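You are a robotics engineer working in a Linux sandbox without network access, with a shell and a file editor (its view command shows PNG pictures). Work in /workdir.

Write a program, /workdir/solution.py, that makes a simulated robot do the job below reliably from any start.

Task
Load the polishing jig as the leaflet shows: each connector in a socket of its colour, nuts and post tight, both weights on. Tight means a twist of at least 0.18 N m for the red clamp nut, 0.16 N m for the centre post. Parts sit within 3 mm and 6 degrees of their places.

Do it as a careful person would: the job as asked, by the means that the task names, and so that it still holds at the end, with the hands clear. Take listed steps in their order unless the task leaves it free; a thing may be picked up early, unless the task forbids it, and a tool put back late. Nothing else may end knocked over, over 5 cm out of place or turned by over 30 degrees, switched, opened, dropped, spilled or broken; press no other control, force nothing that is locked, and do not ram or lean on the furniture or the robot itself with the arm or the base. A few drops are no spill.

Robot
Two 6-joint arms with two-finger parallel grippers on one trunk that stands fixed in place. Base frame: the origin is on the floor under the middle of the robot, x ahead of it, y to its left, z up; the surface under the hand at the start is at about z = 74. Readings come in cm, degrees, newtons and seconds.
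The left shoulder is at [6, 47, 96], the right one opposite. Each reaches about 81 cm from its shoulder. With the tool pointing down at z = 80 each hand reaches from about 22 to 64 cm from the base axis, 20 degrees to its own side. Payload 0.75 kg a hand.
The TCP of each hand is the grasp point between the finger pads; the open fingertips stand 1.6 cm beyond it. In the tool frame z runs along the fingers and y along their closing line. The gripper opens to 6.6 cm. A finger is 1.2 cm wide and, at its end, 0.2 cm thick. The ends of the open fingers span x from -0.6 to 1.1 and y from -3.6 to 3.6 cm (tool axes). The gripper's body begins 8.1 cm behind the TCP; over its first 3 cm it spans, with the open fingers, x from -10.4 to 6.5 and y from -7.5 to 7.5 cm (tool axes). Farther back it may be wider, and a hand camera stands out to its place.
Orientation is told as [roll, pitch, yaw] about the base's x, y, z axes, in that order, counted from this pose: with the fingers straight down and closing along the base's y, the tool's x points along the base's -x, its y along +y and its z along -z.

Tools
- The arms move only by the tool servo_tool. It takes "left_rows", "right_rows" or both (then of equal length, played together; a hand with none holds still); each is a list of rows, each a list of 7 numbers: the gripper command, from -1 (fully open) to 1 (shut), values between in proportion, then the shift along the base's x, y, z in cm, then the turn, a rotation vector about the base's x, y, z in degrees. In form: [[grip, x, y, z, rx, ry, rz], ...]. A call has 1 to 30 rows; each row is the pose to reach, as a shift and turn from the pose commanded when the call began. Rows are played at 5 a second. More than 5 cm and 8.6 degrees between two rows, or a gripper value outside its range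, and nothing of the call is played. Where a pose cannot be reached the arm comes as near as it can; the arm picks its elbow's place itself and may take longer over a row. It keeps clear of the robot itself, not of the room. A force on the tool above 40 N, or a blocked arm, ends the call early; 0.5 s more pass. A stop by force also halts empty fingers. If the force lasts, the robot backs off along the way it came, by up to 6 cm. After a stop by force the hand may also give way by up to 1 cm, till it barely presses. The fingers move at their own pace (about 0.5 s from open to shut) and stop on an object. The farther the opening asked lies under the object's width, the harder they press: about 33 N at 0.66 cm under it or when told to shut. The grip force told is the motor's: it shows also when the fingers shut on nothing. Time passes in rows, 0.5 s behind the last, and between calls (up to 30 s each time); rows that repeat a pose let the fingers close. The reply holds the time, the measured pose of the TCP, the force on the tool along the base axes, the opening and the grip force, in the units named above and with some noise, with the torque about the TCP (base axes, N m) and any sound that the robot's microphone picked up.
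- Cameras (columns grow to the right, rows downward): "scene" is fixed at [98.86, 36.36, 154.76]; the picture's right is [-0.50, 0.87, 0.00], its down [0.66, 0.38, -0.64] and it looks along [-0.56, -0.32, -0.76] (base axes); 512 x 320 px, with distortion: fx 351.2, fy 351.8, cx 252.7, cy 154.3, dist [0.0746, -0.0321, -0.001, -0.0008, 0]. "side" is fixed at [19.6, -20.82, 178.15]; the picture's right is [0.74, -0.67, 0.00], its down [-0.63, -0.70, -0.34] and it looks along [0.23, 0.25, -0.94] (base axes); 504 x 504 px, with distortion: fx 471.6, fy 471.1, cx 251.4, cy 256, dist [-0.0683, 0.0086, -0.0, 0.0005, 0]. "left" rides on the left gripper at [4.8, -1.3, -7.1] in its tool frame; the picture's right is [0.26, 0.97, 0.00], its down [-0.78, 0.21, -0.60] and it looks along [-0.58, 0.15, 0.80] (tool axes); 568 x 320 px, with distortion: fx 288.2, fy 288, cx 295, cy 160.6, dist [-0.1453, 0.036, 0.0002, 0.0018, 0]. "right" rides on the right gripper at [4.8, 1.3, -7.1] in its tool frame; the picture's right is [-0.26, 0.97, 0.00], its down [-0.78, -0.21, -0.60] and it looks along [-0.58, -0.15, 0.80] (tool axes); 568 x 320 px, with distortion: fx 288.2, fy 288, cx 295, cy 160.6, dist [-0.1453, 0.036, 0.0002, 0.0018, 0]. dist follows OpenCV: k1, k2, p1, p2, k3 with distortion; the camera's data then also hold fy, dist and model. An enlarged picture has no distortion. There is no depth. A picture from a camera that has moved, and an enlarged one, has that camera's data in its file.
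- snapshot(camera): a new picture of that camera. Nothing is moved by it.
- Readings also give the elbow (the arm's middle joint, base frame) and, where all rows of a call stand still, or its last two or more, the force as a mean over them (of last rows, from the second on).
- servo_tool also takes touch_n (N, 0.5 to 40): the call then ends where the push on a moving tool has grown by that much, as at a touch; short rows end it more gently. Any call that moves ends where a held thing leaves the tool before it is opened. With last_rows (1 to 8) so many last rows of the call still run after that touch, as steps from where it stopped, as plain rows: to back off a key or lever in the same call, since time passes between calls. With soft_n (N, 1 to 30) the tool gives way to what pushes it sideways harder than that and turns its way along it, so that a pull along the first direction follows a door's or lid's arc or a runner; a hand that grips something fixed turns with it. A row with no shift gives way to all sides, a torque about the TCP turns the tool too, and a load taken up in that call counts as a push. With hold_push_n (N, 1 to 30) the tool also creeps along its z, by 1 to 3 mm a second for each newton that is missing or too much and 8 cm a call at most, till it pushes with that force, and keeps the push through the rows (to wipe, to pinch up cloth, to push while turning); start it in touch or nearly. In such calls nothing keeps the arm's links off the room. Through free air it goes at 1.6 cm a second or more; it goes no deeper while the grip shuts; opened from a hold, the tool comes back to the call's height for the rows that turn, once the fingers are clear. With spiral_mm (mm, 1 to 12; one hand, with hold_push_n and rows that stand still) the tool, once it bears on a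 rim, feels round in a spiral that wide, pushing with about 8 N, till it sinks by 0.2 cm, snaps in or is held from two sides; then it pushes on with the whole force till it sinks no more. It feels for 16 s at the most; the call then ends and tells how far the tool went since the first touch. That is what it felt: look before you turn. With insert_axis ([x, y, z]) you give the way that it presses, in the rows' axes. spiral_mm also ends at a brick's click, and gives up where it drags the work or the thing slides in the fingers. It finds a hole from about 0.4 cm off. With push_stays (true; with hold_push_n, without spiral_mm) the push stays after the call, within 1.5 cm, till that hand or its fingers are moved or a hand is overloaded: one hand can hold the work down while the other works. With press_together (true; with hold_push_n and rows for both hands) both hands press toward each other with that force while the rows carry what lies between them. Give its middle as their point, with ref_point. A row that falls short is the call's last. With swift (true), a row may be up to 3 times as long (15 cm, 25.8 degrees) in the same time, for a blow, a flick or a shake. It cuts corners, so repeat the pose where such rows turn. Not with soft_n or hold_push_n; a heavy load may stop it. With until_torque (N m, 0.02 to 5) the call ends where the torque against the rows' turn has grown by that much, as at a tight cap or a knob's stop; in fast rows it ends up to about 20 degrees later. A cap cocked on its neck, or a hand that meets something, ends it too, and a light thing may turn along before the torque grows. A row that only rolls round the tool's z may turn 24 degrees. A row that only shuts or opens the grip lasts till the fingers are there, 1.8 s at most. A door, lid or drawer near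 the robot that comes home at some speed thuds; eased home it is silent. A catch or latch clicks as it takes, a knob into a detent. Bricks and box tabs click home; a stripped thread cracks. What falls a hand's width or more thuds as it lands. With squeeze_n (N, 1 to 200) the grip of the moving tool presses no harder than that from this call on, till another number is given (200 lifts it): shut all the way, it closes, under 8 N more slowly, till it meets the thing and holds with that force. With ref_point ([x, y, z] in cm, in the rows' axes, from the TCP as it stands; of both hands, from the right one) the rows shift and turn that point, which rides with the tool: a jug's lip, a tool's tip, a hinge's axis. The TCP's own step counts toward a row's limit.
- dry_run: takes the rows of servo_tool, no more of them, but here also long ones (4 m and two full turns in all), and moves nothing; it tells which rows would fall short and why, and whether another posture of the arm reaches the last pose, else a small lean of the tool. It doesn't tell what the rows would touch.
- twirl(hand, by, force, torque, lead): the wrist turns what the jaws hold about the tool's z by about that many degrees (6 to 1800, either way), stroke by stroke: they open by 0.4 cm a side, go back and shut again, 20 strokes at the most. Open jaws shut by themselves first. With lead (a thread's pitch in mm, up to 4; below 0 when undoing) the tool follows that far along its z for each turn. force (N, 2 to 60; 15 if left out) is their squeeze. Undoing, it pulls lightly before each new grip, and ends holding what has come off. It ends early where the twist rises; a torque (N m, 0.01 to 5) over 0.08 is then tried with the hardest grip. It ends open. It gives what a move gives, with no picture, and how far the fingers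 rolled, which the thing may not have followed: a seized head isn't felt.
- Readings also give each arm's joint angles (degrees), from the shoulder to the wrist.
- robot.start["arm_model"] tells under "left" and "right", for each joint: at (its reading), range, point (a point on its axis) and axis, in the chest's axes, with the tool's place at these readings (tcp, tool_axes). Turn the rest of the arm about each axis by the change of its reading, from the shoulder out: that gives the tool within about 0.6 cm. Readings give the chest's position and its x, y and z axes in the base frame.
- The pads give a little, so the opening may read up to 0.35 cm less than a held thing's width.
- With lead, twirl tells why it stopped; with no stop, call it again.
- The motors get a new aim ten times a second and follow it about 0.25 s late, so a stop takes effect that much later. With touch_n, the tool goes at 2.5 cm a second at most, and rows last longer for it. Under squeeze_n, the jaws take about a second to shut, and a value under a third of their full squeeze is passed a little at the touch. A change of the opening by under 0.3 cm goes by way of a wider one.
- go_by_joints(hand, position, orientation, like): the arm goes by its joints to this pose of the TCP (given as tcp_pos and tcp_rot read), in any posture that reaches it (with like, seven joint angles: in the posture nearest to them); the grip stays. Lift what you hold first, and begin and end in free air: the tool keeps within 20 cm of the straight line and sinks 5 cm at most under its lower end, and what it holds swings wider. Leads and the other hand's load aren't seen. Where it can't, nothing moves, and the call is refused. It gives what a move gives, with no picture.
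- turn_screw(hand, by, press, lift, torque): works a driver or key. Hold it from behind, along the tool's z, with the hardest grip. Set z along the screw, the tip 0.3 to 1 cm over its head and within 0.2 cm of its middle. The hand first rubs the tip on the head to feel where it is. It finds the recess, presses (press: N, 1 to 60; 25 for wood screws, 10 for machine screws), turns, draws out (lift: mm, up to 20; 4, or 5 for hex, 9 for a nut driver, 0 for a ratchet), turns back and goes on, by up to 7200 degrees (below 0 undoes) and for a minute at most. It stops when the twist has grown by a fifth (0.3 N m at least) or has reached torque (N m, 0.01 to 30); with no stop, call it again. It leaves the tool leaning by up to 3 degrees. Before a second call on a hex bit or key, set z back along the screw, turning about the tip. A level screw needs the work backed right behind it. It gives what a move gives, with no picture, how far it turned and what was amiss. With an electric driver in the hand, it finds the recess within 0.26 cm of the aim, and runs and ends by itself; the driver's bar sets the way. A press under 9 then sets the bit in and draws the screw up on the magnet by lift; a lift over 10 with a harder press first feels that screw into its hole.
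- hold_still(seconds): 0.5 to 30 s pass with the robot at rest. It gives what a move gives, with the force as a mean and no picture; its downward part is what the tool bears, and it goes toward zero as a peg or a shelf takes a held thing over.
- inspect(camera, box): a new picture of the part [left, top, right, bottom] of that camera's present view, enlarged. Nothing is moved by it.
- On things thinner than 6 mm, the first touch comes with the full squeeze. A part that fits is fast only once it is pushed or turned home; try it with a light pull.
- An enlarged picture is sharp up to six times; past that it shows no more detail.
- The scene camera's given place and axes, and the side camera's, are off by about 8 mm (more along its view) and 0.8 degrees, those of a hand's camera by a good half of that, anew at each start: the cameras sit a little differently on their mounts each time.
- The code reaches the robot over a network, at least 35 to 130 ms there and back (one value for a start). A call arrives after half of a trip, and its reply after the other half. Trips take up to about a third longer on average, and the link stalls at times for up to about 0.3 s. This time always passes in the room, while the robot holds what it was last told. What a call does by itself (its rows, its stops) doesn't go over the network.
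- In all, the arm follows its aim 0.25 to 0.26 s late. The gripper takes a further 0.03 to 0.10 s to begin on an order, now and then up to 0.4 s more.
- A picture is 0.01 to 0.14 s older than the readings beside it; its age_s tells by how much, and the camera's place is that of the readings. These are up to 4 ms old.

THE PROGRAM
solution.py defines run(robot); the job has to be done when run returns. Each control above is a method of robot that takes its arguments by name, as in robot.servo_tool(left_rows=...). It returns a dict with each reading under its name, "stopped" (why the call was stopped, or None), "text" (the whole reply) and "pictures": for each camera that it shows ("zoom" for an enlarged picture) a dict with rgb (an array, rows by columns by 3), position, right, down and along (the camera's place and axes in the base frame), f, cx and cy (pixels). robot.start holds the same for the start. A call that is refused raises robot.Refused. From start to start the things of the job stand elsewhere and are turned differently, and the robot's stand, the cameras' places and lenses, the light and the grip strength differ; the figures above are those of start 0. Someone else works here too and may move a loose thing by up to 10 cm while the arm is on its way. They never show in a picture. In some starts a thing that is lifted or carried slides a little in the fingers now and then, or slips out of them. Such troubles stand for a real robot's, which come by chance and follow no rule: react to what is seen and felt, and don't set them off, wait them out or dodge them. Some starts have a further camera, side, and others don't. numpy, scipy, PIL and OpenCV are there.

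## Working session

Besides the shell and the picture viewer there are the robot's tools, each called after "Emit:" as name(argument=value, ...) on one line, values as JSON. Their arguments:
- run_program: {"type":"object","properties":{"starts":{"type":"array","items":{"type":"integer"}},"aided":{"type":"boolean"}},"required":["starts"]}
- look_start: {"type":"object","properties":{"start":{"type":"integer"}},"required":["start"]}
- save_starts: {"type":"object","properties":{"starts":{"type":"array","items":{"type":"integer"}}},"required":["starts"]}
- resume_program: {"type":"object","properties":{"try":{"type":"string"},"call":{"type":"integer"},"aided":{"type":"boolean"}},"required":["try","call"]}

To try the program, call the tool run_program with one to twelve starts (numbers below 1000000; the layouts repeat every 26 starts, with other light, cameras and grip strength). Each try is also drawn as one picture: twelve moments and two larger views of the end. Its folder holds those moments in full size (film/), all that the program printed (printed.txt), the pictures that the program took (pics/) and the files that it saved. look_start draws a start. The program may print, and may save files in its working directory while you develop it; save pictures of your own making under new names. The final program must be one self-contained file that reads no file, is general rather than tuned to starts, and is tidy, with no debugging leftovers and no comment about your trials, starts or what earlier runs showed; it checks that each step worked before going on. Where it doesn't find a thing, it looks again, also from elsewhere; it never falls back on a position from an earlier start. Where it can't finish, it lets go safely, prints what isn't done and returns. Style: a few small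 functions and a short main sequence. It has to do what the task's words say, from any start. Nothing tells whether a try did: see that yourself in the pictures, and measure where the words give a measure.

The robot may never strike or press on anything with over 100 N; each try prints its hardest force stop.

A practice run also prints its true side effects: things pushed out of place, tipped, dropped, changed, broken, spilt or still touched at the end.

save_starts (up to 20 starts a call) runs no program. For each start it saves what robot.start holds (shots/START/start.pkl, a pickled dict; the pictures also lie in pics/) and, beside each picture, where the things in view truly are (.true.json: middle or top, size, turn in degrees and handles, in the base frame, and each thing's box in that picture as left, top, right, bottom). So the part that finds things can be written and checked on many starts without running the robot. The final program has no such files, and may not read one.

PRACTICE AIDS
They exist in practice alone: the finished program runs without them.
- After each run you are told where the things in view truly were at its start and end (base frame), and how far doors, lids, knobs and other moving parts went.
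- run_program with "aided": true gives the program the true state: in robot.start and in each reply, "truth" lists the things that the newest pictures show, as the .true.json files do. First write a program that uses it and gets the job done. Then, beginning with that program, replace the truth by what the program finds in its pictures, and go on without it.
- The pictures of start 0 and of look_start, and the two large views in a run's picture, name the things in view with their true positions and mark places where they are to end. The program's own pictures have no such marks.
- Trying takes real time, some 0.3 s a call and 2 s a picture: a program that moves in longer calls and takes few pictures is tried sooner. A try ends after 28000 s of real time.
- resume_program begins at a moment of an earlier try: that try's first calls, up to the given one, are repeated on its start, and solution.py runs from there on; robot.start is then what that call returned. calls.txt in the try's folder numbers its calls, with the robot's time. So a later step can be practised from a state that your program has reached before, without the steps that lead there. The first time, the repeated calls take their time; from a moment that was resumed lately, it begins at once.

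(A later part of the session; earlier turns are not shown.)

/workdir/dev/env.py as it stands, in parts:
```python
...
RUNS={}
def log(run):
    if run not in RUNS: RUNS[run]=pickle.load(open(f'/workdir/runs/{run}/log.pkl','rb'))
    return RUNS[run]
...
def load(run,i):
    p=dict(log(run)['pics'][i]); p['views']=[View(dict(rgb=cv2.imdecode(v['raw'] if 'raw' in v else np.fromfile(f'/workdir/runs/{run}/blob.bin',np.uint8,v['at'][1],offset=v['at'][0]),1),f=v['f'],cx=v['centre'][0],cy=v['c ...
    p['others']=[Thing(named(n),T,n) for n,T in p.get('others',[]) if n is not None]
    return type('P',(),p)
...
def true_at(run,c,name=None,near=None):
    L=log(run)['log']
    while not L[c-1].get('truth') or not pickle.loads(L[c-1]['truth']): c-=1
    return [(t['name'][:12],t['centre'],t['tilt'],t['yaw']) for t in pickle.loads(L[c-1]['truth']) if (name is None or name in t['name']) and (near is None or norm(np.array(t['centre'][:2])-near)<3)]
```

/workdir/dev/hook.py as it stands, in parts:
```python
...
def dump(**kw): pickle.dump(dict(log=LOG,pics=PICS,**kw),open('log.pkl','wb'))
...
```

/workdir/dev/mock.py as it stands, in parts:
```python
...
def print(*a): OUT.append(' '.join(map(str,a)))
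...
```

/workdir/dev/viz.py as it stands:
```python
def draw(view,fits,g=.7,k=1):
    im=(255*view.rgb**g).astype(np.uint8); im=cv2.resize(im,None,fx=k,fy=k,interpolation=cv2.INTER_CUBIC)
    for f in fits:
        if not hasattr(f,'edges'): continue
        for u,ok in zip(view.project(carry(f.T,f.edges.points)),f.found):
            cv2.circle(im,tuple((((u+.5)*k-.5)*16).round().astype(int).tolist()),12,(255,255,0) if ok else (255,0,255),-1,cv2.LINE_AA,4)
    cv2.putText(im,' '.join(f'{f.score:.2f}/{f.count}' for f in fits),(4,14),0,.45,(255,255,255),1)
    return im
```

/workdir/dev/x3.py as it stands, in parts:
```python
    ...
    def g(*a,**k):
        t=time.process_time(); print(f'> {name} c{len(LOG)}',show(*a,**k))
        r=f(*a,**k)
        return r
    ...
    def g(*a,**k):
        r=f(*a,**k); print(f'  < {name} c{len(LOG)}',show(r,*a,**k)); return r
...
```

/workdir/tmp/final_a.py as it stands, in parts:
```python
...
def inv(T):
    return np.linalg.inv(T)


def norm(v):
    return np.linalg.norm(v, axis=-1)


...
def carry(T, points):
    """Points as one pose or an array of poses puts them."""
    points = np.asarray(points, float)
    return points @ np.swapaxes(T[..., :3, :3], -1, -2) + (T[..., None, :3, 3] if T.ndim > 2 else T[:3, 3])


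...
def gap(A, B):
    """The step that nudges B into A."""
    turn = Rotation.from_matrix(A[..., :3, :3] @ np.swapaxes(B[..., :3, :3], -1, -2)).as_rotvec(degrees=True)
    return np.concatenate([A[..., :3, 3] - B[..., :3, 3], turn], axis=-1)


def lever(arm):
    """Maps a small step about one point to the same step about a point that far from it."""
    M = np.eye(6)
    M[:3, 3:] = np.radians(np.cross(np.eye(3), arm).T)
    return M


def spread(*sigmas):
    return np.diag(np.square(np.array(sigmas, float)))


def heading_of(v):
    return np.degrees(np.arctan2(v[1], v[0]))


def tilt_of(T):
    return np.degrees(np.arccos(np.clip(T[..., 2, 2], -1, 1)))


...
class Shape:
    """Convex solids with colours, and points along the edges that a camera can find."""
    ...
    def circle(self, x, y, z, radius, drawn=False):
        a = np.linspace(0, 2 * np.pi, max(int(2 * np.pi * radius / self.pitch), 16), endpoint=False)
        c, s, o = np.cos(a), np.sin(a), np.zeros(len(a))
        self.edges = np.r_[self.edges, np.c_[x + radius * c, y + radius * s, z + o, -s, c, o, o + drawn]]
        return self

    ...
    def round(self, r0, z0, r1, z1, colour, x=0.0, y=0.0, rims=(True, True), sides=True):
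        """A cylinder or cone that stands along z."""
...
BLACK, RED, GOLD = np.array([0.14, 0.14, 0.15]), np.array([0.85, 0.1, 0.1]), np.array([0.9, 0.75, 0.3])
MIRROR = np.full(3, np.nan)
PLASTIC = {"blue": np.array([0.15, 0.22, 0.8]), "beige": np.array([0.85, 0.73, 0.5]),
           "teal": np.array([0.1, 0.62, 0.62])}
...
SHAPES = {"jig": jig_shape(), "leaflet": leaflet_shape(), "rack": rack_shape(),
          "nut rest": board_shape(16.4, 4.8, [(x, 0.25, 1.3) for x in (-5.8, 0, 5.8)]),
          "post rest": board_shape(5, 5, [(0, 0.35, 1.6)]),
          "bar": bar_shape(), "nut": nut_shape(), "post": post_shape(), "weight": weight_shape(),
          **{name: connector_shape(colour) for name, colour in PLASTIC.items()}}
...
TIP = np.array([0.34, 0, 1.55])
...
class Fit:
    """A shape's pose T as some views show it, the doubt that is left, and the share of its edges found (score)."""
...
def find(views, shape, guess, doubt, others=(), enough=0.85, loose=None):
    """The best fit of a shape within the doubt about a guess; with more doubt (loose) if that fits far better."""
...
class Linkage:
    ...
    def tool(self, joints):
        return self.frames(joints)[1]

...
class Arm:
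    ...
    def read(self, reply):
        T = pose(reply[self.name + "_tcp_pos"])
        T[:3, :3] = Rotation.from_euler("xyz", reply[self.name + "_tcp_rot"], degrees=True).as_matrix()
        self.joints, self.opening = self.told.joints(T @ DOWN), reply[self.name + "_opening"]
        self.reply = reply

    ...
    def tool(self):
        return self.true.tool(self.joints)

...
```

View /workdir/tmp/m.png

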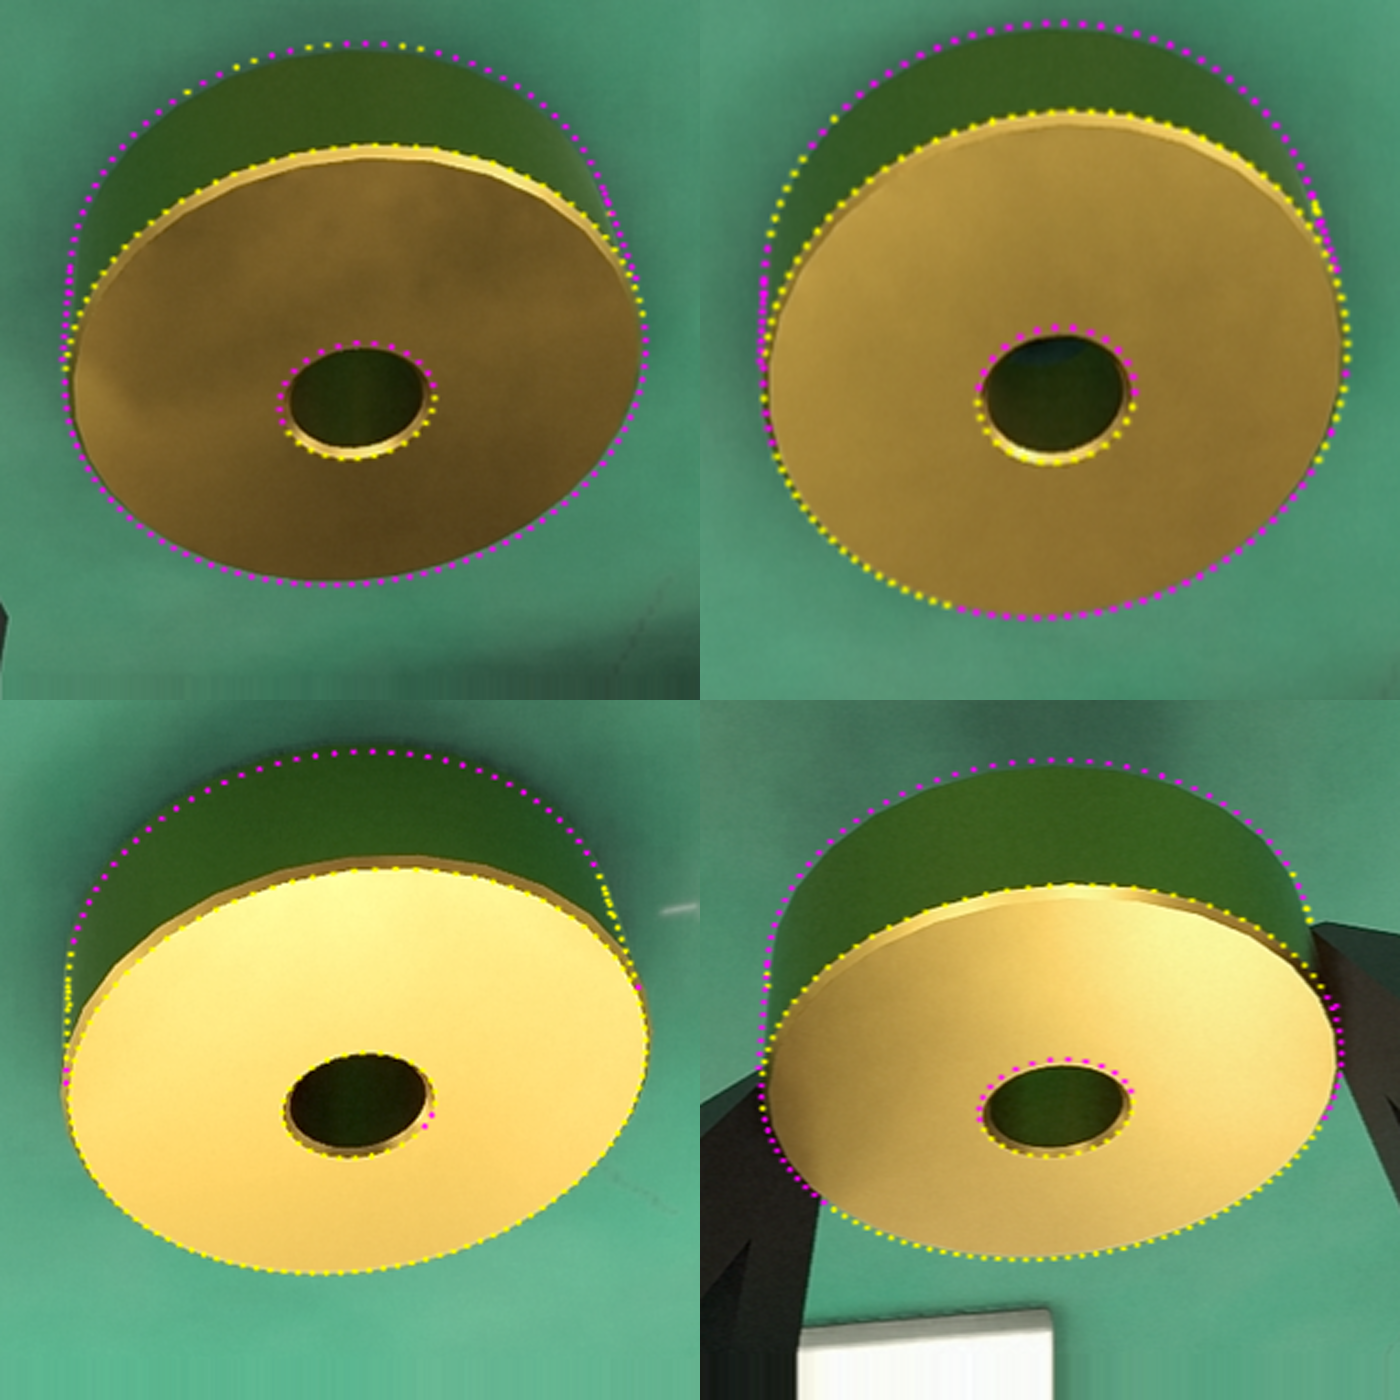

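```bash
cd /workdir && cat > tmp/w2.py <<'E'
exec(open('/workdir/dev/env.py').read())
def ws(col,r=2.36,hole=.64):
    shape = Shape(0.14).round(2.39, 0.06, 2.39, 1.32, MIRROR, rims=(True, False))
    shape.round(2.39, 1.32, r, 1.37, col, rims=(False, True), sides=False)
    return shape.circle(0, 0, 1.37, hole, drawn=True).circle(0, 0, 0.06, hole, drawn=True)
V={'old':ws(GOLD),'mirror':ws(MIRROR),'dark':ws(GOLD*.75),'m61':ws(MIRROR,2.36,.61),'m34':ws(MIRROR,2.34,.61)}
R={k:[] for k in V}; tags=[]
for d in sorted(glob.glob('/workdir/runs/03[13]_*')):
    run=d.split('/')[-1]
    for i,q in enumerate(log(run)['pics']):
        if q.get('shape')=='weight' and 'fit' in q:
            p=load(run,i); tags.append((run,i,len(p.views),round(p.score,2)))
            for k,s in V.items():
                f=Fit(p.views,s,p.guess,p.doubt,p.others,p.fit,(8,5,3,2)); R[k].append((f.score,*gap(f.T,p.fit)))
    RUNS.clear()
for k,v in R.items():
    v=np.array(v); print(k,np.percentile(v[:,0],[2,5,10,25,50,75]).round(2),np.abs(v[:,1:]).mean(0),np.percentile(np.abs(v[:,1:]),98,axis=0))
A=np.array([np.array(R[k])[:,0] for k in V]).T
for j in np.argsort(A[:,0])[:25]: print(tags[j],A[j])
print(); 
for j in np.argsort(A[:,1])[:12]: print(tags[j],A[j])
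E
cat > tmp/f2.py <<'E'
exec(open('/workdir/dev/env.py').read())
def slip(tool,hold,*s):
    axes = lever(tool[:3, :3] @ (hold[:3, 3] - TIP)) @ np.kron(np.eye(2), tool[:3, :3]); return axes @ spread(*s) @ axes.T
NAME={'blue':'blue','beige':'beige','teal':'teal','bar':'clamp bar','nut':'nut','post':'post','weight':'weight'}
out=[]
for d in sorted(glob.glob('/workdir/runs/03[13]_*')):
    run=d.split('/')[-1]; P=log(run)['pics']
    for i,q in enumerate(P):
        if i>2 and 'fit' in q and len(q['views'])==2 and P[i-1].get('shape')=='jig' and P[i-2].get('shape')==q['shape'] and P[i-2]['log']==q['log']-1 and q['score']<.78:
            a,b=load(run,i-2),load(run,i); tool=a.others[0].T; s=SHAPES[q['shape']]; t=time.process_time()
            f=find(b.views,s,a.guess,a.doubt,a.others,0.7,slip(tool,inv(tool)@a.guess,0.3,0.1,0.3,3,8,4))
            out.append((run,i,q['shape'],a.score,b.score,b.count,f.score,f.count,gap(b.fit,a.guess),gap(f.T,a.guess),time.process_time()-t))
            if abs(f.score-b.score)>.04 or norm(gap(f.T,b.fit)[:3])>.1: print(run,i,q['shape'],f'{a.score:.2f} {b.score:.2f}/{b.count} -> {f.score:.2f}/{f.count}',gap(b.fit,a.guess),gap(f.T,a.guess),flush=True)
    RUNS.clear()
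print(len(out),np.mean([o[-1] for o in out]))
E
export OMP_NUM_THREADS=1; python3 tmp/w2.py > tmp/w2.txt 2>&1 & python3 tmp/f2.py > tmp/f2.txt 2>&1; wait; cat tmp/w2.txt; cat tmp/f2.txt | sed 's/  */ /g' | cut -c1-190 | awk 'NR<45 || NR%4==0'
```

```text
old [0.48 0.58 0.65 0.71 0.75 0.8 ] [0.01 0.01 0.01 0.11 0.04 0.01] [0.21 0.13 0.18 0.54 0.46 0.14]
mirror [0.54 0.57 0.65 0.71 0.75 0.8 ] [0.01 0.01 0.01 0.14 0.06 0.02] [0.21 0.18 0.19 0.55 0.49 0.2 ]
dark [0.45 0.59 0.67 0.71 0.75 0.8 ] [0.01 0.01 0.01 0.15 0.06 0.02] [0.2  0.12 0.17 0.67 0.52 0.2 ]
m61 [0.43 0.58 0.65 0.71 0.75 0.81] [0.02 0.02 0.02 0.15 0.07 0.03] [0.16 0.13 0.15 0.59 0.52 0.21]
m34 [0.51 0.57 0.63 0.74 0.84 0.89] [0.05 0.04 0.05 0.31 0.2  0.07] [0.22 0.28 0.36 1.37 0.69 0.5 ]
('033_start114', 30, 1, np.float64(0.86)) [0. 0. 0. 0. 0.]
('033_start120', 436, 1, np.float64(0.03)) [0.03 0.02 0.03 0.02 0.02]
('033_start120', 42, 1, np.float64(0.4)) [0.06 0.07 0.06 0.07 0.06]
('033_start103', 70, 1, np.float64(0.23)) [0.23 0.23 0.21 0.23 0.2 ]
('033_start120', 462, 1, np.float64(0.34)) [0.34 0.47 0.39 0.4  0.59]
('033_start120', 474, 1, np.float64(0.4)) [0.4  0.55 0.41 0.43 0.59]
('033_start120', 473, 1, np.float64(0.41)) [0.41 0.59 0.44 0.61 0.67]
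('033_start120', 461, 1, np.float64(0.48)) [0.48 0.58 0.45 0.57 0.56]
('033_start120', 435, 1, np.float64(0.47)) [0.51 0.55 0.54 0.57 0.54]
('033_start119', 505, 1, np.float64(0.6)) [0.54 0.57 0.54 0.59 0.64]
('033_start110', 379, 1, np.float64(0.55)) [0.55 0.55 0.55 0.41 0.53]
('033_start110', 403, 1, np.float64(0.55)) [0.55 0.56 0.57 0.58 0.58]
('031_start9', 391, 1, np.float64(0.61)) [0.55 0.56 0.57 0.44 0.69]
('033_start119', 503, 1, np.float64(0.58)) [0.56 0.54 0.57 0.54 0.46]
('033_start110', 390, 1, np.float64(0.56)) [0.56 0.56 0.56 0.52 0.55]
('033_start103', 76, 1, np.float64(0.82)) [0.57 0.54 0.58 0.53 0.86]
('033_start110', 404, 1, np.float64(0.58)) [0.58 0.62 0.6  0.6  0.61]
('031_start18', 392, 1, np.float64(0.66)) [0.58 0.56 0.56 0.41 0.6 ]
('033_start110', 378, 1, np.float64(0.58)) [0.58 0.53 0.64 0.58 0.57]
('033_start114', 750, 1, np.float64(0.59)) [0.59 0.63 0.63 0.58 0.55]
('033_start110', 391, 1, np.float64(0.6)) [0.59 0.57 0.58 0.43 0.59]
('031_start20', 373, 1, np.float64(0.62)) [0.6  0.61 0.67 0.57 0.58]
('031_start18', 390, 1, np.float64(0.61)) [0.6  0.55 0.69 0.46 0.92]
('031_start24', 430, 1, np.float64(0.61)) [0.62 0.62 0.63 0.7  0.74]
('031_start24', 83, 1, np.float64(0.64)) [0.62 0.6  0.67 0.63 0.62]

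('033_start114', 30, 1, np.float64(0.86)) [0. 0. 0. 0. 0.]
('033_start120', 436, 1, np.float64(0.03)) [0.03 0.02 0.03 0.02 0.02]
('033_start120', 42, 1, np.float64(0.4)) [0.06 0.07 0.06 0.07 0.06]
('033_start103', 70, 1, np.float64(0.23)) [0.23 0.23 0.21 0.23 0.2 ]
('033_start120', 462, 1, np.float64(0.34)) [0.34 0.47 0.39 0.4  0.59]
('033_start110', 378, 1, np.float64(0.58)) [0.58 0.53 0.64 0.58 0.57]
('033_start119', 503, 1, np.float64(0.58)) [0.56 0.54 0.57 0.54 0.46]
('033_start103', 76, 1, np.float64(0.82)) [0.57 0.54 0.58 0.53 0.86]
('033_start110', 379, 1, np.float64(0.55)) [0.55 0.55 0.55 0.41 0.53]
('033_start120', 474, 1, np.float64(0.4)) [0.4  0.55 0.41 0.43 0.59]
('033_start120', 435, 1, np.float64(0.47)) [0.51 0.55 0.54 0.57 0.54]
('031_start18', 390, 1, np.float64(0.61)) [0.6  0.55 0.69 0.46 0.92]
031_start18 238 bar 0.92 0.75/392 -> 0.75/388 [-0.18 0.09 0.08 3.96 -1.56 0.33] [-0. 0.01 -0.02 1.28 -0.57 0.03]
031_start24 406 post 0.82 0.76/365 -> 0.78/366 [-0.16 -0.23 0.04 -1.1 0.63 -0.16] [-0.22 -0.32 0.07 -1.42 0.83 -0.16]
031_start55 304 teal 0.88 0.69/225 -> 0.77/223 [ 0.05 -0.01 -0.09 -0.2 -0.92 -0.13] [ 0.07 -0.03 0.02 -0.75 -2.05 -0.73]
031_start9 184 teal 0.69 0.76/241 -> 0.72/241 [-0.07 -0.03 -0.12 -0.11 1.59 0.59] [-0.06 -0.02 -0.09 -0.07 1.54 0.45]
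031_start9 393 weight 0.61 0.70/372 -> 0.65/372 [-0.16 -0.17 0.09 -7.5 6.43 -0.02] [-0.14 -0.15 0.09 -7.2 6.14 0.01]
033_start103 192 teal 0.82 0.64/269 -> 0.77/269 [ 0.2 -0.08 0.4 -4.53 -10.96 -0.91] [ 0.01 -0.02 -0. -0.14 -0.1 -3.09]
033_start103 195 teal 0.87 0.67/344 -> 0.67/341 [-0.26 0.09 -0.03 1.67 5.07 -0.26] [ 0.01 -0.07 0. -1.35 -0.03 0.17]
033_start110 351 post 0.78 0.64/615 -> 0.68/614 [-0.05 -0.13 -0.08 -1.06 0.28 -0.1 ] [-0.05 -0.11 -0.12 -0.79 0.17 -0.13]
033_start114 149 beige 0.82 0.39/303 -> 0.77/367 [-0.12 -0.06 0.48 3.7 -3.47 -5.45] [-0. -0.01 0. -1.2 0.98 -8.84]
033_start114 152 beige 0.74 0.49/311 -> 0.74/293 [-0.7 -0.42 0.27 -5.98 11.09 0.67] [-0.06 -0.03 -0.53 -7.01 8.38 -4.85]
033_start114 155 beige 0.66 0.43/324 -> 0.59/288 [ 0. -0.03 -0.01 -0.39 -0.07 0.27] [ 0.69 0.47 -0.21 2.02 -0.13 -3.19]
033_start114 158 beige 0.75 0.45/242 -> 0.82/320 [-0.12 0.06 0. 0.87 2.24 0.14] [ 0.66 0.51 -0.61 0.6 -0.29 -7.22]
033_start114 161 beige 0.74 0.49/308 -> 0.83/344 [ 0.06 -0.03 0. -0.71 -1.31 -0.71] [ 0.8 0.45 -0.56 -0.88 -2.44 -7.79]
033_start114 164 beige 0.76 0.55/293 -> 0.85/322 [-0.13 -0.02 0.01 -0.01 2.13 -0.52] [ 0.65 0.47 -0.6 -0.05 0.14 -7.85]
033_start114 167 beige 0.68 0.40/303 -> 0.84/348 [-0.08 -0.11 0.07 -1.49 0.02 1.1 ] [ 0.78 0.49 -0.63 -0.61 -1.86 -7.2 ]
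033_start114 170 beige 0.70 0.53/280 -> 0.53/287 [ 0.15 0.12 0.02 2.47 -2.63 -0.88] [ 0.02 0.03 0.01 0.8 -0.28 -0.83]
033_start114 173 beige 0.69 0.48/332 -> 0.83/332 [-0.1 -0.08 0.11 -0.03 -0.96 0.31] [ 0.68 0.43 -0.53 -1.19 0.91 -7.99]
033_start114 176 beige 0.71 0.50/294 -> 0.86/373 [-0.12 -0. 0.04 0.24 1.87 -0.69] [ 0.5 0.42 -0.73 -3. 5.24 -8.07]
033_start114 179 beige 0.72 0.47/300 -> 0.60/311 [ 0.2 0.12 -0.02 1.96 -3.2 -0.86] [ 0.7 0.45 -0.26 -3.33 3.08 -6.13]
033_start114 182 beige 0.77 0.55/296 -> 0.52/295 [-0.2 -0.04 0.01 -0.75 3.79 -0.67] [-0.05 0.06 0.01 1.09 1.01 -0.81]
033_start114 185 beige 0.71 0.49/290 -> 0.82/367 [ 0.11 0.01 0.03 -0.22 -1.33 0.27] [ 0.53 0.29 -0.68 -5.19 3.69 -6.3 ]
033_start114 188 beige 0.74 0.51/283 -> 0.61/341 [-0. 0.1 -0.13 0.96 1.37 -0.48] [ 0.45 0.32 -0.47 -3.61 7.55 0.36]
033_start114 191 beige 0.71 0.47/291 -> 0.86/372 [-0.03 -0.05 0.07 -0.99 0.62 0.14] [ 0.35 0.2 -0.54 -6. 5.78 -6.6 ]
033_start114 197 beige 0.69 0.47/286 -> 0.91/373 [-0.04 -0.02 0.05 -0.38 0.95 0.15] [ 0.34 0.21 -0.51 -5.5 5.85 -6.88]
033_start114 200 beige 0.71 0.49/274 -> 0.80/280 [ 0.05 -0.04 -0.05 -0.92 -0.91 0.68] [ 0.41 0.21 -0.62 -5.56 4.6 -5.55]
033_start114 203 beige 0.64 0.45/281 -> 0.89/328 [-0.04 0. 0.05 0.09 0.87 0.28] [ 0.35 0.24 -0.5 -4.82 5.3 -7.27]
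033_start114 206 beige 0.74 0.51/274 -> 0.66/349 [ 0.01 0.02 -0.04 -0.45 0.68 -0.55] [ 0.45 0.27 -0.4 -3.35 5.63 -0.01]
033_start114 209 beige 0.65 0.44/295 -> 0.88/372 [ 0.04 0.04 -0.03 1.3 -1.15 -0.02] [ 0.37 0.23 -0.51 -4.46 4.61 -7.29]
033_start114 212 beige 0.61 0.40/281 -> 0.82/320 [ 0.05 0.02 -0.07 0.19 -0.67 0.6 ] [ 0.35 0.22 -0.5 -4.43 4.59 -6.58]
033_start114 215 beige 0.65 0.46/294 -> 0.91/338 [-0.01 -0.01 0.03 0.38 -0.52 0.29] [ 0.36 0.21 -0.49 -5.63 5.32 -7.34]
033_start114 218 beige 0.67 0.43/268 -> 0.63/340 [ 0. 0.06 0.02 0.7 0.92 -0.47] [ 0.38 0.23 -0.36 -4.3 6.9 -0.95]
033_start114 221 beige 0.71 0.48/294 -> 0.90/373 [ 0.04 -0. -0.01 -0.33 -0.57 -0.31] [ 0.39 0.21 -0.54 -6.32 5.47 -7.06]
033_start114 224 beige 0.71 0.46/282 -> 0.62/334 [-0. 0.05 -0.03 0.66 0.96 -0.16] [ 0.42 0.24 -0.16 -4.3 6.8 0.85]
033_start114 227 beige 0.67 0.49/288 -> 0.75/365 [-0.06 -0.06 0.08 -1.12 0.51 -0.04] [ 0.31 0.17 -0.42 -5.6 5.71 -5.59]
033_start114 233 beige 0.69 0.46/277 -> 0.75/326 [ 0.04 0.03 -0.04 0.04 -0.07 0.02] [ 0.42 0.26 -0.56 -5.01 4.64 -7.62]
033_start114 236 beige 0.65 0.41/266 -> 0.62/321 [-0.02 -0.04 -0.01 -1.16 0.5 -0.31] [ 0.46 0.23 -0.16 -4.13 5.36 1.05]
033_start114 239 beige 0.66 0.46/278 -> 0.90/362 [-0.01 0.03 -0. 0.79 0.26 0.1 ] [ 0.39 0.27 -0.53 -4.35 4.92 -7.1 ]
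033_start114 242 beige 0.67 0.48/275 -> 0.59/355 [-0.01 0.03 -0.01 0.87 -0.68 -0.32] [ 0.4 0.24 -0.39 -4.03 6.14 -1.26]
033_start114 245 beige 0.73 0.51/288 -> 0.90/375 [-0.03 -0.04 0.04 -0.87 0.78 -0.42] [ 0.35 0.19 -0.49 -6.24 6.56 -7.07]
033_start114 248 beige 0.69 0.47/274 -> 0.60/351 [-0.02 -0.03 -0.05 -0.7 0.46 0.46] [ 0.32 0.34 -0.43 -2.03 7.34 -6.2 ]
033_start114 251 beige 0.66 0.43/287 -> 0.86/337 [ 0.05 0.03 0.02 -0.01 0.06 0.5 ] [ 0.41 0.25 -0.46 -4.96 4.61 -6.69]
033_start114 283 beige 0.77 0.56/274 -> 0.78/319 [-0.16 -0.1 0.28 1.88 -2.03 -1.29] [ 0.18 0.13 -0.52 -2.1 2.69 -7.28]
033_start114 286 beige 0.72 0.47/276 -> 0.60/257 [-0.04 -0. 0.01 -0.01 0.54 -0.65] [ 0.35 0.12 -0.3 -8.03 3.45 -4.09]
033_start114 289 beige 0.76 0.41/303 -> 0.62/343 [-0.19 -0.1 0.02 -1.76 3.79 0.68] [ 0.27 0.29 -0.64 -0.81 5.94 -5.29]
033_start114 307 beige 0.73 0.48/268 -> 0.59/282 [-0.11 -0.09 0.02 -1.37 1.75 0.77] [ 0.41 0.3 -0.61 -1.39 4.01 -6.27]
033_start114 322 beige 0.72 0.48/259 -> 0.63/285 [-0.07 -0. -0. -0.2 1.33 -0.73] [ 0.4 0.27 -0.4 -2.71 5.89 -0.23]
033_start114 337 beige 0.71 0.49/270 -> 0.59/327 [-0.11 -0.09 0.02 -1.64 1.68 0.02] [ 0.25 0.19 -0.66 -3.47 8.16 -1.1 ]
033_start114 352 beige 0.74 0.43/246 -> 0.79/323 [ 0.1 0.09 -0.02 1.54 -1.32 0.16] [ 0.38 0.25 -0.61 -4.95 5.24 -6.82]
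033_start114 367 beige 0.76 0.47/266 -> 0.88/299 [ 0.11 0.07 -0.07 0.19 -0.38 -0.15] [ 0.46 0.29 -0.61 -4.55 3.77 -6.8 ]
033_start114 379 beige 0.68 0.46/268 -> 0.91/339 [-0. 0. 0.01 0.45 -0.09 0.45] [ 0.33 0.2 -0.49 -4.71 4.27 -6.55]
033_start117 165 teal 0.83 0.73/332 -> 0.69/299 [-0.04 -0.06 0.04 -0.47 0.97 -6.36] [ 0.02 -0.01 0.05 -0.18 -0.37 0.28]
033_start118 139 beige 0.50 0.51/240 -> 0.66/202 [ 0.13 0.34 0.02 7.27 -2.19 -1.03] [ 0.03 0.05 0.02 1.47 -0.47 -1.88]
033_start118 157 beige 0.43 0.51/239 -> 0.56/244 [ 0.02 0.12 -0.1 2.73 -0.83 -1.93] [-0.01 0.05 -0.1 1.45 -0.36 -4.32]
```

```bash
cd /workdir && cat > tmp/f3.py <<'E'
exec(open('/workdir/dev/env.py').read())
def slip(tool,hold,*s):
    axes = lever(tool[:3, :3] @ (hold[:3, 3] - TIP)) @ np.kron(np.eye(2), tool[:3, :3]); return axes @ spread(*s) @ axes.T
out=[]
for d in sorted(glob.glob('/workdir/runs/03[13]_*'))[int(sys.argv[1])::2]:
    run=d.split('/')[-1]; P=log(run)['pics']
    for i,q in enumerate(P):
        if i>2 and 'fit' in q and len(q['views'])==2 and P[i-1].get('shape')=='jig' and P[i-2].get('shape')==q['shape'] and P[i-2]['log']==q['log']-1 and not(run.endswith('114') and 200<i<380):
            a,b=load(run,i-2),load(run,i); tool=a.others[0].T; s=SHAPES[q['shape']]; L=slip(tool,inv(tool)@a.guess,0.3,0.1,0.3,3,8,4)
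            r=[b]+[find(b.views,s,a.guess,D,a.others,0.7,LL) for D,LL in ((a.doubt,L),(2*a.doubt,L),(2*a.doubt,L+spread(0,0,0,0,0,5)))]
            rs=[(b.score,b.count,b.fit)]+[(f.score,f.count,f.T) for f in r[1:]]
            out.append((run,i,q['shape'],a.guess,rs,true_at(run,q['log'])))
    RUNS.clear()
pickle.dump(out,open(f'/workdir/tmp/f3_{sys.argv[1]}.pkl','wb'))
E
export OMP_NUM_THREADS=1; python3 tmp/f3.py 0 & python3 tmp/f3.py 1; wait
cat > tmp/f4.py <<'E'
exec(open('/workdir/dev/env.py').read())
O=sum((pickle.load(open(f'/workdir/tmp/f3_{k}.pkl','rb')) for k in (0,1)),[])
for kind in (PLASTIC,['bar'],['nut'],['post'],['weight']):
    o=[x for x in O if x[2] in kind and not (x[0].endswith('114') and x[2]=='beige')]; print(list(kind),len(o))
    for k in range(4):
        s=np.array([x[4][k][0] for x in o]); g=np.array([gap(x[4][k][2],x[4][0][2]) for x in o])
        tl=[]
        for x in o:
            T=x[4][k][2]; sh=SHAPES[x[2]]; mid=carry(T,(sh.low+sh.high)/2); nm={'bar':'clamp bar','nut':'red clamp','post':'centre','weight':'ring'}.get(x[2],x[2])
            c=[t for t in x[5] if t[0].startswith(nm)]
            if c:
                t=max(c,key=lambda t:t[1][2]); tl.append((abs(tilt_of(T)-t[2]),abs((heading_of(T[:,0])-t[3]+45)%90-45)))
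        print('  ',k,np.percentile(s,[2,10,50]),'diff',np.abs(g).mean(0),np.percentile(norm(g[:,:3]),[90,99]),'tilt/yaw err',np.mean(tl,0),np.percentile(tl,95,axis=0))
o=[x for x in O if x[0].endswith('114') and x[2]=='beige']
print(np.array([[r[0] for r in x[4]] for x in o]).T)
E
python3 tmp/f4.py
```

```text
['blue', 'beige', 'teal'] 314
   0 [0.55 0.74 0.83] diff [0. 0. 0. 0. 0. 0.] [0. 0.] tilt/yaw err [0.75 1.83] [1.92 4.8 ]
   1 [0.64 0.74 0.84] diff [0.01 0.01 0.01 0.14 0.16 0.49] [0.02 0.31] tilt/yaw err [0.71 1.66] [1.84 3.74]
   2 [0.65 0.74 0.83] diff [0.01 0.01 0.01 0.17 0.19 0.55] [0.02 0.33] tilt/yaw err [0.71 1.57] [1.82 3.82]
   3 [0.67 0.75 0.84] diff [0.01 0.01 0.01 0.21 0.2  0.81] [0.03 0.44] tilt/yaw err [0.71 1.31] [1.82 3.33]
['bar'] 105
   0 [0.7  0.78 0.87] diff [0. 0. 0. 0. 0. 0.] [0. 0.] tilt/yaw err [0.48 0.89] [1.2  2.28]
   1 [0.7  0.78 0.87] diff [0.   0.   0.   0.05 0.03 0.04] [0.01 0.05] tilt/yaw err [0.45 0.89] [1.19 2.31]
   2 [0.7  0.78 0.87] diff [0.   0.   0.   0.05 0.04 0.04] [0.01 0.06] tilt/yaw err [0.48 0.91] [1.24 2.31]
   3 [0.7  0.78 0.87] diff [0.   0.   0.   0.05 0.04 0.04] [0.01 0.06] tilt/yaw err [0.48 0.91] [1.24 2.31]
['nut'] 154
   0 [0.61 0.7  0.82] diff [0. 0. 0. 0. 0. 0.] [0. 0.] tilt/yaw err [ 0.3  24.45] [ 0.72 42.84]
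   1 [0.62 0.69 0.82] diff [0.   0.   0.   0.02 0.03 0.01] [0.01 0.08] tilt/yaw err [ 0.29 24.45] [ 0.65 42.85]
   2 [0.61 0.69 0.82] diff [0.   0.   0.   0.02 0.02 0.01] [0.01 0.06] tilt/yaw err [ 0.3  24.45] [ 0.65 42.84]
   3 [0.61 0.69 0.82] diff [0.   0.   0.   0.02 0.02 0.01] [0.01 0.06] tilt/yaw err [ 0.3  24.45] [ 0.65 42.84]
['post'] 54
   0 [0.67 0.75 0.84] diff [0. 0. 0. 0. 0. 0.] [0. 0.] tilt/yaw err [ 0.34 16.62] [ 0.77 41.33]
   1 [0.68 0.75 0.84] diff [0.   0.01 0.   0.04 0.02 0.01] [0.01 0.12] tilt/yaw err [ 0.35 16.62] [ 0.66 41.33]
   2 [0.69 0.75 0.84] diff [0.   0.01 0.01 0.07 0.02 0.01] [0.01 0.19] tilt/yaw err [ 0.34 16.62] [ 0.67 41.32]
   3 [0.69 0.75 0.84] diff [0.   0.01 0.01 0.07 0.02 0.01] [0.01 0.19] tilt/yaw err [ 0.34 16.62] [ 0.67 41.32]
['weight'] 76
   0 [0.7  0.73 0.82] diff [0. 0. 0. 0. 0. 0.] [0. 0.] tilt/yaw err [ 0.49 22.35] [ 1.1 41.4]
   1 [0.68 0.72 0.82] diff [0.   0.   0.   0.02 0.02 0.01] [0.01 0.06] tilt/yaw err [ 0.49 22.35] [ 1.11 41.39]
   2 [0.69 0.72 0.82] diff [0.   0.   0.   0.02 0.02 0.01] [0.01 0.04] tilt/yaw err [ 0.5  22.35] [ 1.12 41.39]
   3 [0.69 0.72 0.82] diff [0.   0.   0.   0.02 0.02 0.01] [0.01 0.04] tilt/yaw err [ 0.5  22.35] [ 1.12 41.39]
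[[0.39 0.49 0.43 0.45 0.49 0.55 0.4  0.53 0.48 0.5  0.47 0.55 0.49 0.51 0.47 0.55 0.47 0.49 0.43 0.44 0.81 0.84 0.85 0.9 ]
 [0.77 0.74 0.59 0.82 0.83 0.85 0.84 0.53 0.83 0.86 0.6  0.52 0.82 0.61 0.86 0.55 0.91 0.8  0.84 0.91 0.83 0.84 0.86 0.93]
 [0.83 0.54 0.65 0.79 0.84 0.84 0.64 0.8  0.81 0.86 0.84 0.54 0.82 0.61 0.86 0.68 0.9  0.49 0.66 0.91 0.75 0.84 0.85 0.9 ]
 [0.83 0.54 0.44 0.56 0.84 0.84 0.84 0.77 0.74 0.86 0.89 0.76 0.83 0.85 0.86 0.85 0.9  0.49 0.86 0.87 0.75 0.84 0.85 0.9 ]]
```

```bash
cd /workdir && grep -n "^==" runs/033_start119/trace.txt | head -8; awk '/^== a beige/{n++} n>=2' runs/033_start119/trace.txt | sed 's/  */ /g' | cut -c1-150 | head -130
```

```text
94:== a blue connector c129 t244.9
142:== a blue connector c216 tNone
178:== a beige connector c289 tNone
221:== a beige connector c353 tNone
318:== a teal connector c538 tNone
436:== a teal connector c748 tNone
481:== the bar on the blue connectors c827 tNone
506:== the bar on the beige connectors c866 tNone
== a beige connector c353 tNone
 < clearing_leg c353 None
 < next_leg c353 cpu 49
> pick c353 left beige az300 sl40 [57.57 21.29 74.57] tilt 0
 #163 c357 rack* 0.93/148 [ 0.12 -0.04 -0.04 0.05 0.04 1. ]
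 #164 c358 beige* 0.97/176 [ 0.1 -0.01 0.02 -0.01 -0.38 1.02]
 #165 c360 beige* 0.99/173 [-0.01 0.03 -0.02 0.08 -0.41 0.14]
 #166 c367 rack* 0.77/66 [-0.68 -0.24 0.11 6.23 -2.46 0.47]
 < clearing_leg c370 None
 < next_leg c370 cpu 50
> pick c370 left beige az300 sl40 [57.76 21.29 74.6 ] tilt 1
 #167 c372 rack* 0.95/130 [ 0.09 -0.04 0.01 -0.02 -0.06 -0.27]
 #168 c373 beige* 0.98/177 [-0.13 0.07 -0.01 0.04 -0.15 0.08]
 #169 c375 beige* 0.99/175 [ 0.06 0.03 -0.01 0.08 -0.29 -0. ]
 #170 c379 rack* 0.74/54 [-0.94 -0.01 0.01 5.13 -4.71 -1.47]
 < clearing_leg c382 None
 < next_leg c382 cpu 52
> pick c382 left beige az300 sl40 [57.82 21.27 74.79] tilt 1
 #171 c384 rack* 0.94/123 [ 0.07 -0.03 -0. 0.02 -0.04 -0.38]
 #172 c385 beige* 0.97/181 [-0.19 0.04 -0.07 0.12 -0.27 -0.76]
 #173 c387 beige* 0.99/177 [ 0.01 0.03 -0.06 0.01 -0.37 -0.27]
 #174 c397 rack* 0.75/56 [-0.95 0.03 0.02 5.41 -4.48 -0.91]
 < clearing_leg c400 None
 < next_leg c400 cpu 53
> pick c400 left beige az300 sl40 [57.74 21.35 74.72] tilt 2
 #175 c402 rack* 0.92/131 [-0.04 0.03 0.01 0.05 -0.09 0.06]
 #176 c403 beige* 0.98/178 [ 0.02 -0.06 -0.02 -0.17 0.36 0.14]
 #177 c405 beige* 0.98/177 [ 0.08 -0.03 -0.04 0.04 -0.23 -0.14]
 #178 c410 rack* 0.74/53 [-0.95 -0. 0. 5.08 -4.43 -1.18]
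 < clearing_leg c413 None
 < next_leg c413 cpu 55
> pick c413 left beige az300 sl40 [57.92 21.24 74.92] tilt 2
 #179 c416 rack* 0.97/126 [ 0.04 -0.01 -0.01 -0.1 0.1 -0.25]
 #180 c417 beige* 0.97/183 [-0.21 0.02 -0.09 0.19 -0.53 0.43]
 #181 c419 beige* 0.83/181 [-0.01 -0.02 -0.03 -0.03 0.04 -0.19]
 #182 c423 rack* 0.72/64 [-0.85 -0.07 0.02 5.2 -4.23 -1.52]
 < clearing_leg c426 None
 < next_leg c426 cpu 56
> pick c426 left beige az300 sl40 [57.76 21.13 74.87] tilt 3
 #183 c429 rack* 0.92/139 [ 0.14 -0.04 0.01 -0. -0.11 -0.78]
 #184 c430 beige* 0.91/183 [-0.15 0.09 -0.07 -0.05 -0.11 0.14]
 #185 c432 beige* 0.77/180 [-0.03 -0.02 -0.03 0.13 0.05 -0.16]
 #186 c437 rack* 0.74/61 [-0.9 -0.05 0.02 5.22 -4.15 -1.12]
 < clearing_leg c440 None
 < next_leg c440 cpu 58
> pick c440 left beige az300 sl40 [57.78 21.02 74.98] tilt 4
 #187 c442 rack* 0.92/141 [ 0.05 -0.05 0.02 0.02 0.03 -0.41]
 #188 c443 beige* 0.98/176 [ 0.22 0.1 -0.36 0.07 2.23 0.17]
 #189 c445 beige* 0.98/174 [ 0.01 0.01 -0.04 0.06 -0.32 -0.3 ]
 #190 c449 rack* 0.81/53 [-0.9 -0.01 0.02 4.04 -5.38 -2.97]
 < clearing_leg c452 None
 < next_leg c452 cpu 59
> pick c452 left beige az300 sl40 [58.08 20.95 74.65] tilt 2
 #191 c455 rack* 0.91/149 [ 0.12 -0.11 0. -0.1 0.03 -1.09]
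 #192 c456 beige* 0.99/176 [0.02 0.12 0.01 0.29 0.33 0.66]
 #193 c458 beige* 0.98/175 [ 0.05 0.03 -0.02 0.04 -0.2 0.28]
 #194 c464 rack* 0.77/47 [-0.93 0.07 -0.01 5. -4.98 -1.18]
 < clearing_leg c467 None
 < next_leg c467 cpu 60
> pick c467 left beige az300 sl40 [58.33 20.95 74.81] tilt 2
 #195 c469 rack* 0.96/121 [ 0.03 0.01 -0.01 0.03 0.07 -0.06]
 #196 c470 beige* 0.98/179 [-0.16 -0.03 -0.08 -0.18 -0.41 -0.12]
 #197 c472 beige* 0.98/177 [ 0.12 -0.03 -0.03 0.04 -0.26 0.06]
 #198 c476 rack* 0.80/54 [-0.77 0.05 0.03 4.27 -5.49 -2.41]
 < clearing_leg c479 None
 < next_leg c479 cpu 61
> pick c479 left beige az300 sl40 [58.42 20.83 75.18] tilt 3
 #199 c482 rack* 0.95/127 [ 0.26 -0.01 0.01 0.05 0. -0.59]
 #200 c483 beige* 0.98/177 [-0.18 0.1 -0.54 0.37 1.26 0.03]
 #201 c485 beige* 0.98/175 [ 0.09 -0. -0.01 0.01 -0.17 -0.01]
 #202 c495 rack* 0.74/50 [-0.98 0.09 -0. 4.82 -5.24 -1.42]
 < clearing_leg c498 None
 < next_leg c498 cpu 63
> pick c498 left beige az300 sl45 [58.82 20.88 75.23] tilt 2
 #203 c501 rack* 0.92/101 [ 0.05 -0.01 -0.02 -0.01 -0.17 -0.32]
 #204 c502 beige* 0.98/166 [-0.31 -0.01 -0.53 0.05 0.19 -0.95]
 #205 c504 beige* 0.99/177 [ 0.1 0.01 -0.04 0.08 -0.22 -0.04]
 #206 c508 rack* 0.84/38 [-0.47 -0.05 0.11 2.19 -1.88 -0.97]
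 #207 c509 beige* 0.93/161 [ 0.04 -0.04 0. -0.33 -0.09 -0.82]
> insert c509 a beige connector az-4
 #208 c511 jig* 0.95/689 [ 0.08 0.01 0.03 0.01 -0.04 0.01]
 #209 c513 jig* 0.95/619 [-0. 0.02 -0.09 0.06 -0.01 -0.03]
 #210 c514 beige* 0.91/160 [ 0.01 -0.01 -0.01 -0.16 0.03 0.39]
 #211 c515 jig* 0.90/969 [-0.07 0. 0.02 -0.03 0.01 0.01]
 #212 c515 beige** 0.72/337 [-0.04 0.01 -0.01 0.81 2.47 -1.72]
 < peck c526 [-0.05 0. -0.3 0.39 0.25 -0.35]
 #213 c527 beige* 0.88/120 [ 0.12 -0.05 -0.03 -0.9 -2.09 2.04]
 #214 c528 jig* 0.90/945 [-0.01 0. 0.01 -0.03 0.01 -0.01]
 #215 c528 beige** 0.69/264 [-0.12 0.05 0. 0.79 1.9 -0.74]
 < miss_of c528 [0.03 0.76]
 < sink c533 [ 0.03 -0.07 0.06 0.27 -0.16 0.62]
 #216 c536 jig* 0.95/774 [-0.06 -0.06 0.08 -0.07 -0.02 -0.06]
 #217 c537 jig* 0.92/948 [ 0.05 0.01 -0.03 0.02 0.02 0.06]
 #218 c538 beige** 0.88/344 [ 0.03 0.01 -0.01 0.06 0.08 1.72]
 < gauge c538 -0.01
 < stands c538 True
CHECKPOINT s4 538
== a teal connector c538 tNone
 < clearing_leg c538 None
 < next_leg c538 cpu 67
> pick c538 left teal az345 sl45 [55.32 23.09 74.55] tilt 0
 #219 c541 rack* 0.86/244 [ 0.07 -0.09 0.08 -0.44 0.42 -0.66]
 #220 c542 teal* 0.94/187 [ 0.08 0. -0.02 0.58 -0.46 -0.44]
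 #221 c544 teal* 0.92/189 [ 0.03 0.02 0. 0.02 -0.1 -0.19]
 #222 c548 rack* 0.88/96 [ 0.28 -0.65 -0.37 8.73 0.14 5.26]
 < clearing_leg c551 None
 < next_leg c551 cpu 69
> pick c551 left teal az345 sl45 [55.58 23.08 74.61] tilt 0
 #223 c553 rack* 0.88/243 [ 0.03 -0.02 0.03 -0.05 0.08 -0.31]
 #224 c554 teal* 0.94/187 [-0.09 -0. -0.02 0.3 -0.36 0.29]
 #225 c556 teal* 0.96/192 [ 0.03 0.01 -0.01 0.06 -0.14 0.08]
 #226 c560 rack* 0.85/102 [ 0.26 -0.58 -0.42 8.7 -0.16 5.62]
 < clearing_leg c563 None
 < next_leg c563 cpu 71
> pick c563 left teal az345 sl45 [55.77 23. 75.2 ] tilt 1
 #227 c566 rack* 0.87/217 [ 0.01 -0.03 -0. -0.03 -0.03 -0.15]
 #228 c567 teal* 0.95/183 [-0.21 -0.01 -0.55 -0.16 0.12 0.37]
 #229 c569 teal* 0.94/189 [ 0.05 -0.01 -0.04 0.01 -0.17 -0.34]
 #230 c573 rack* 0.86/100 [ 0.29 -0.59 -0.4 8.75 -0.3 5.48]
 < clearing_leg c576 None
 < next_leg c576 cpu 74
> pick c576 left teal az345 sl45 [55.68 22.99 74.66] tilt 2
 #231 c578 rack* 0.87/242 [ 0.06 0.02 -0. 0.04 0.02 -0.12]
 #232 c579 teal* 0.94/188 [-0.06 -0.02 -0.02 -0.02 0.06 0.13]
 #233 c581 teal* 0.95/189 [ 0.03 0.04 -0.02 -0.02 -0.05 -0.45]
 #234 c585 rack* 0.86/100 [ 0.28 -0.62 -0.36 8.63 -0.22 5.3 ]
 < clearing_leg c588 None
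 < next_leg c588 cpu 76
> pick c588 left teal az345 sl45 [55.73 23.03 74.63] tilt 1
 #235 c590 rack* 0.88/274 [ 0.04 -0.04 0.02 -0.08 0.06 -0.38]
```

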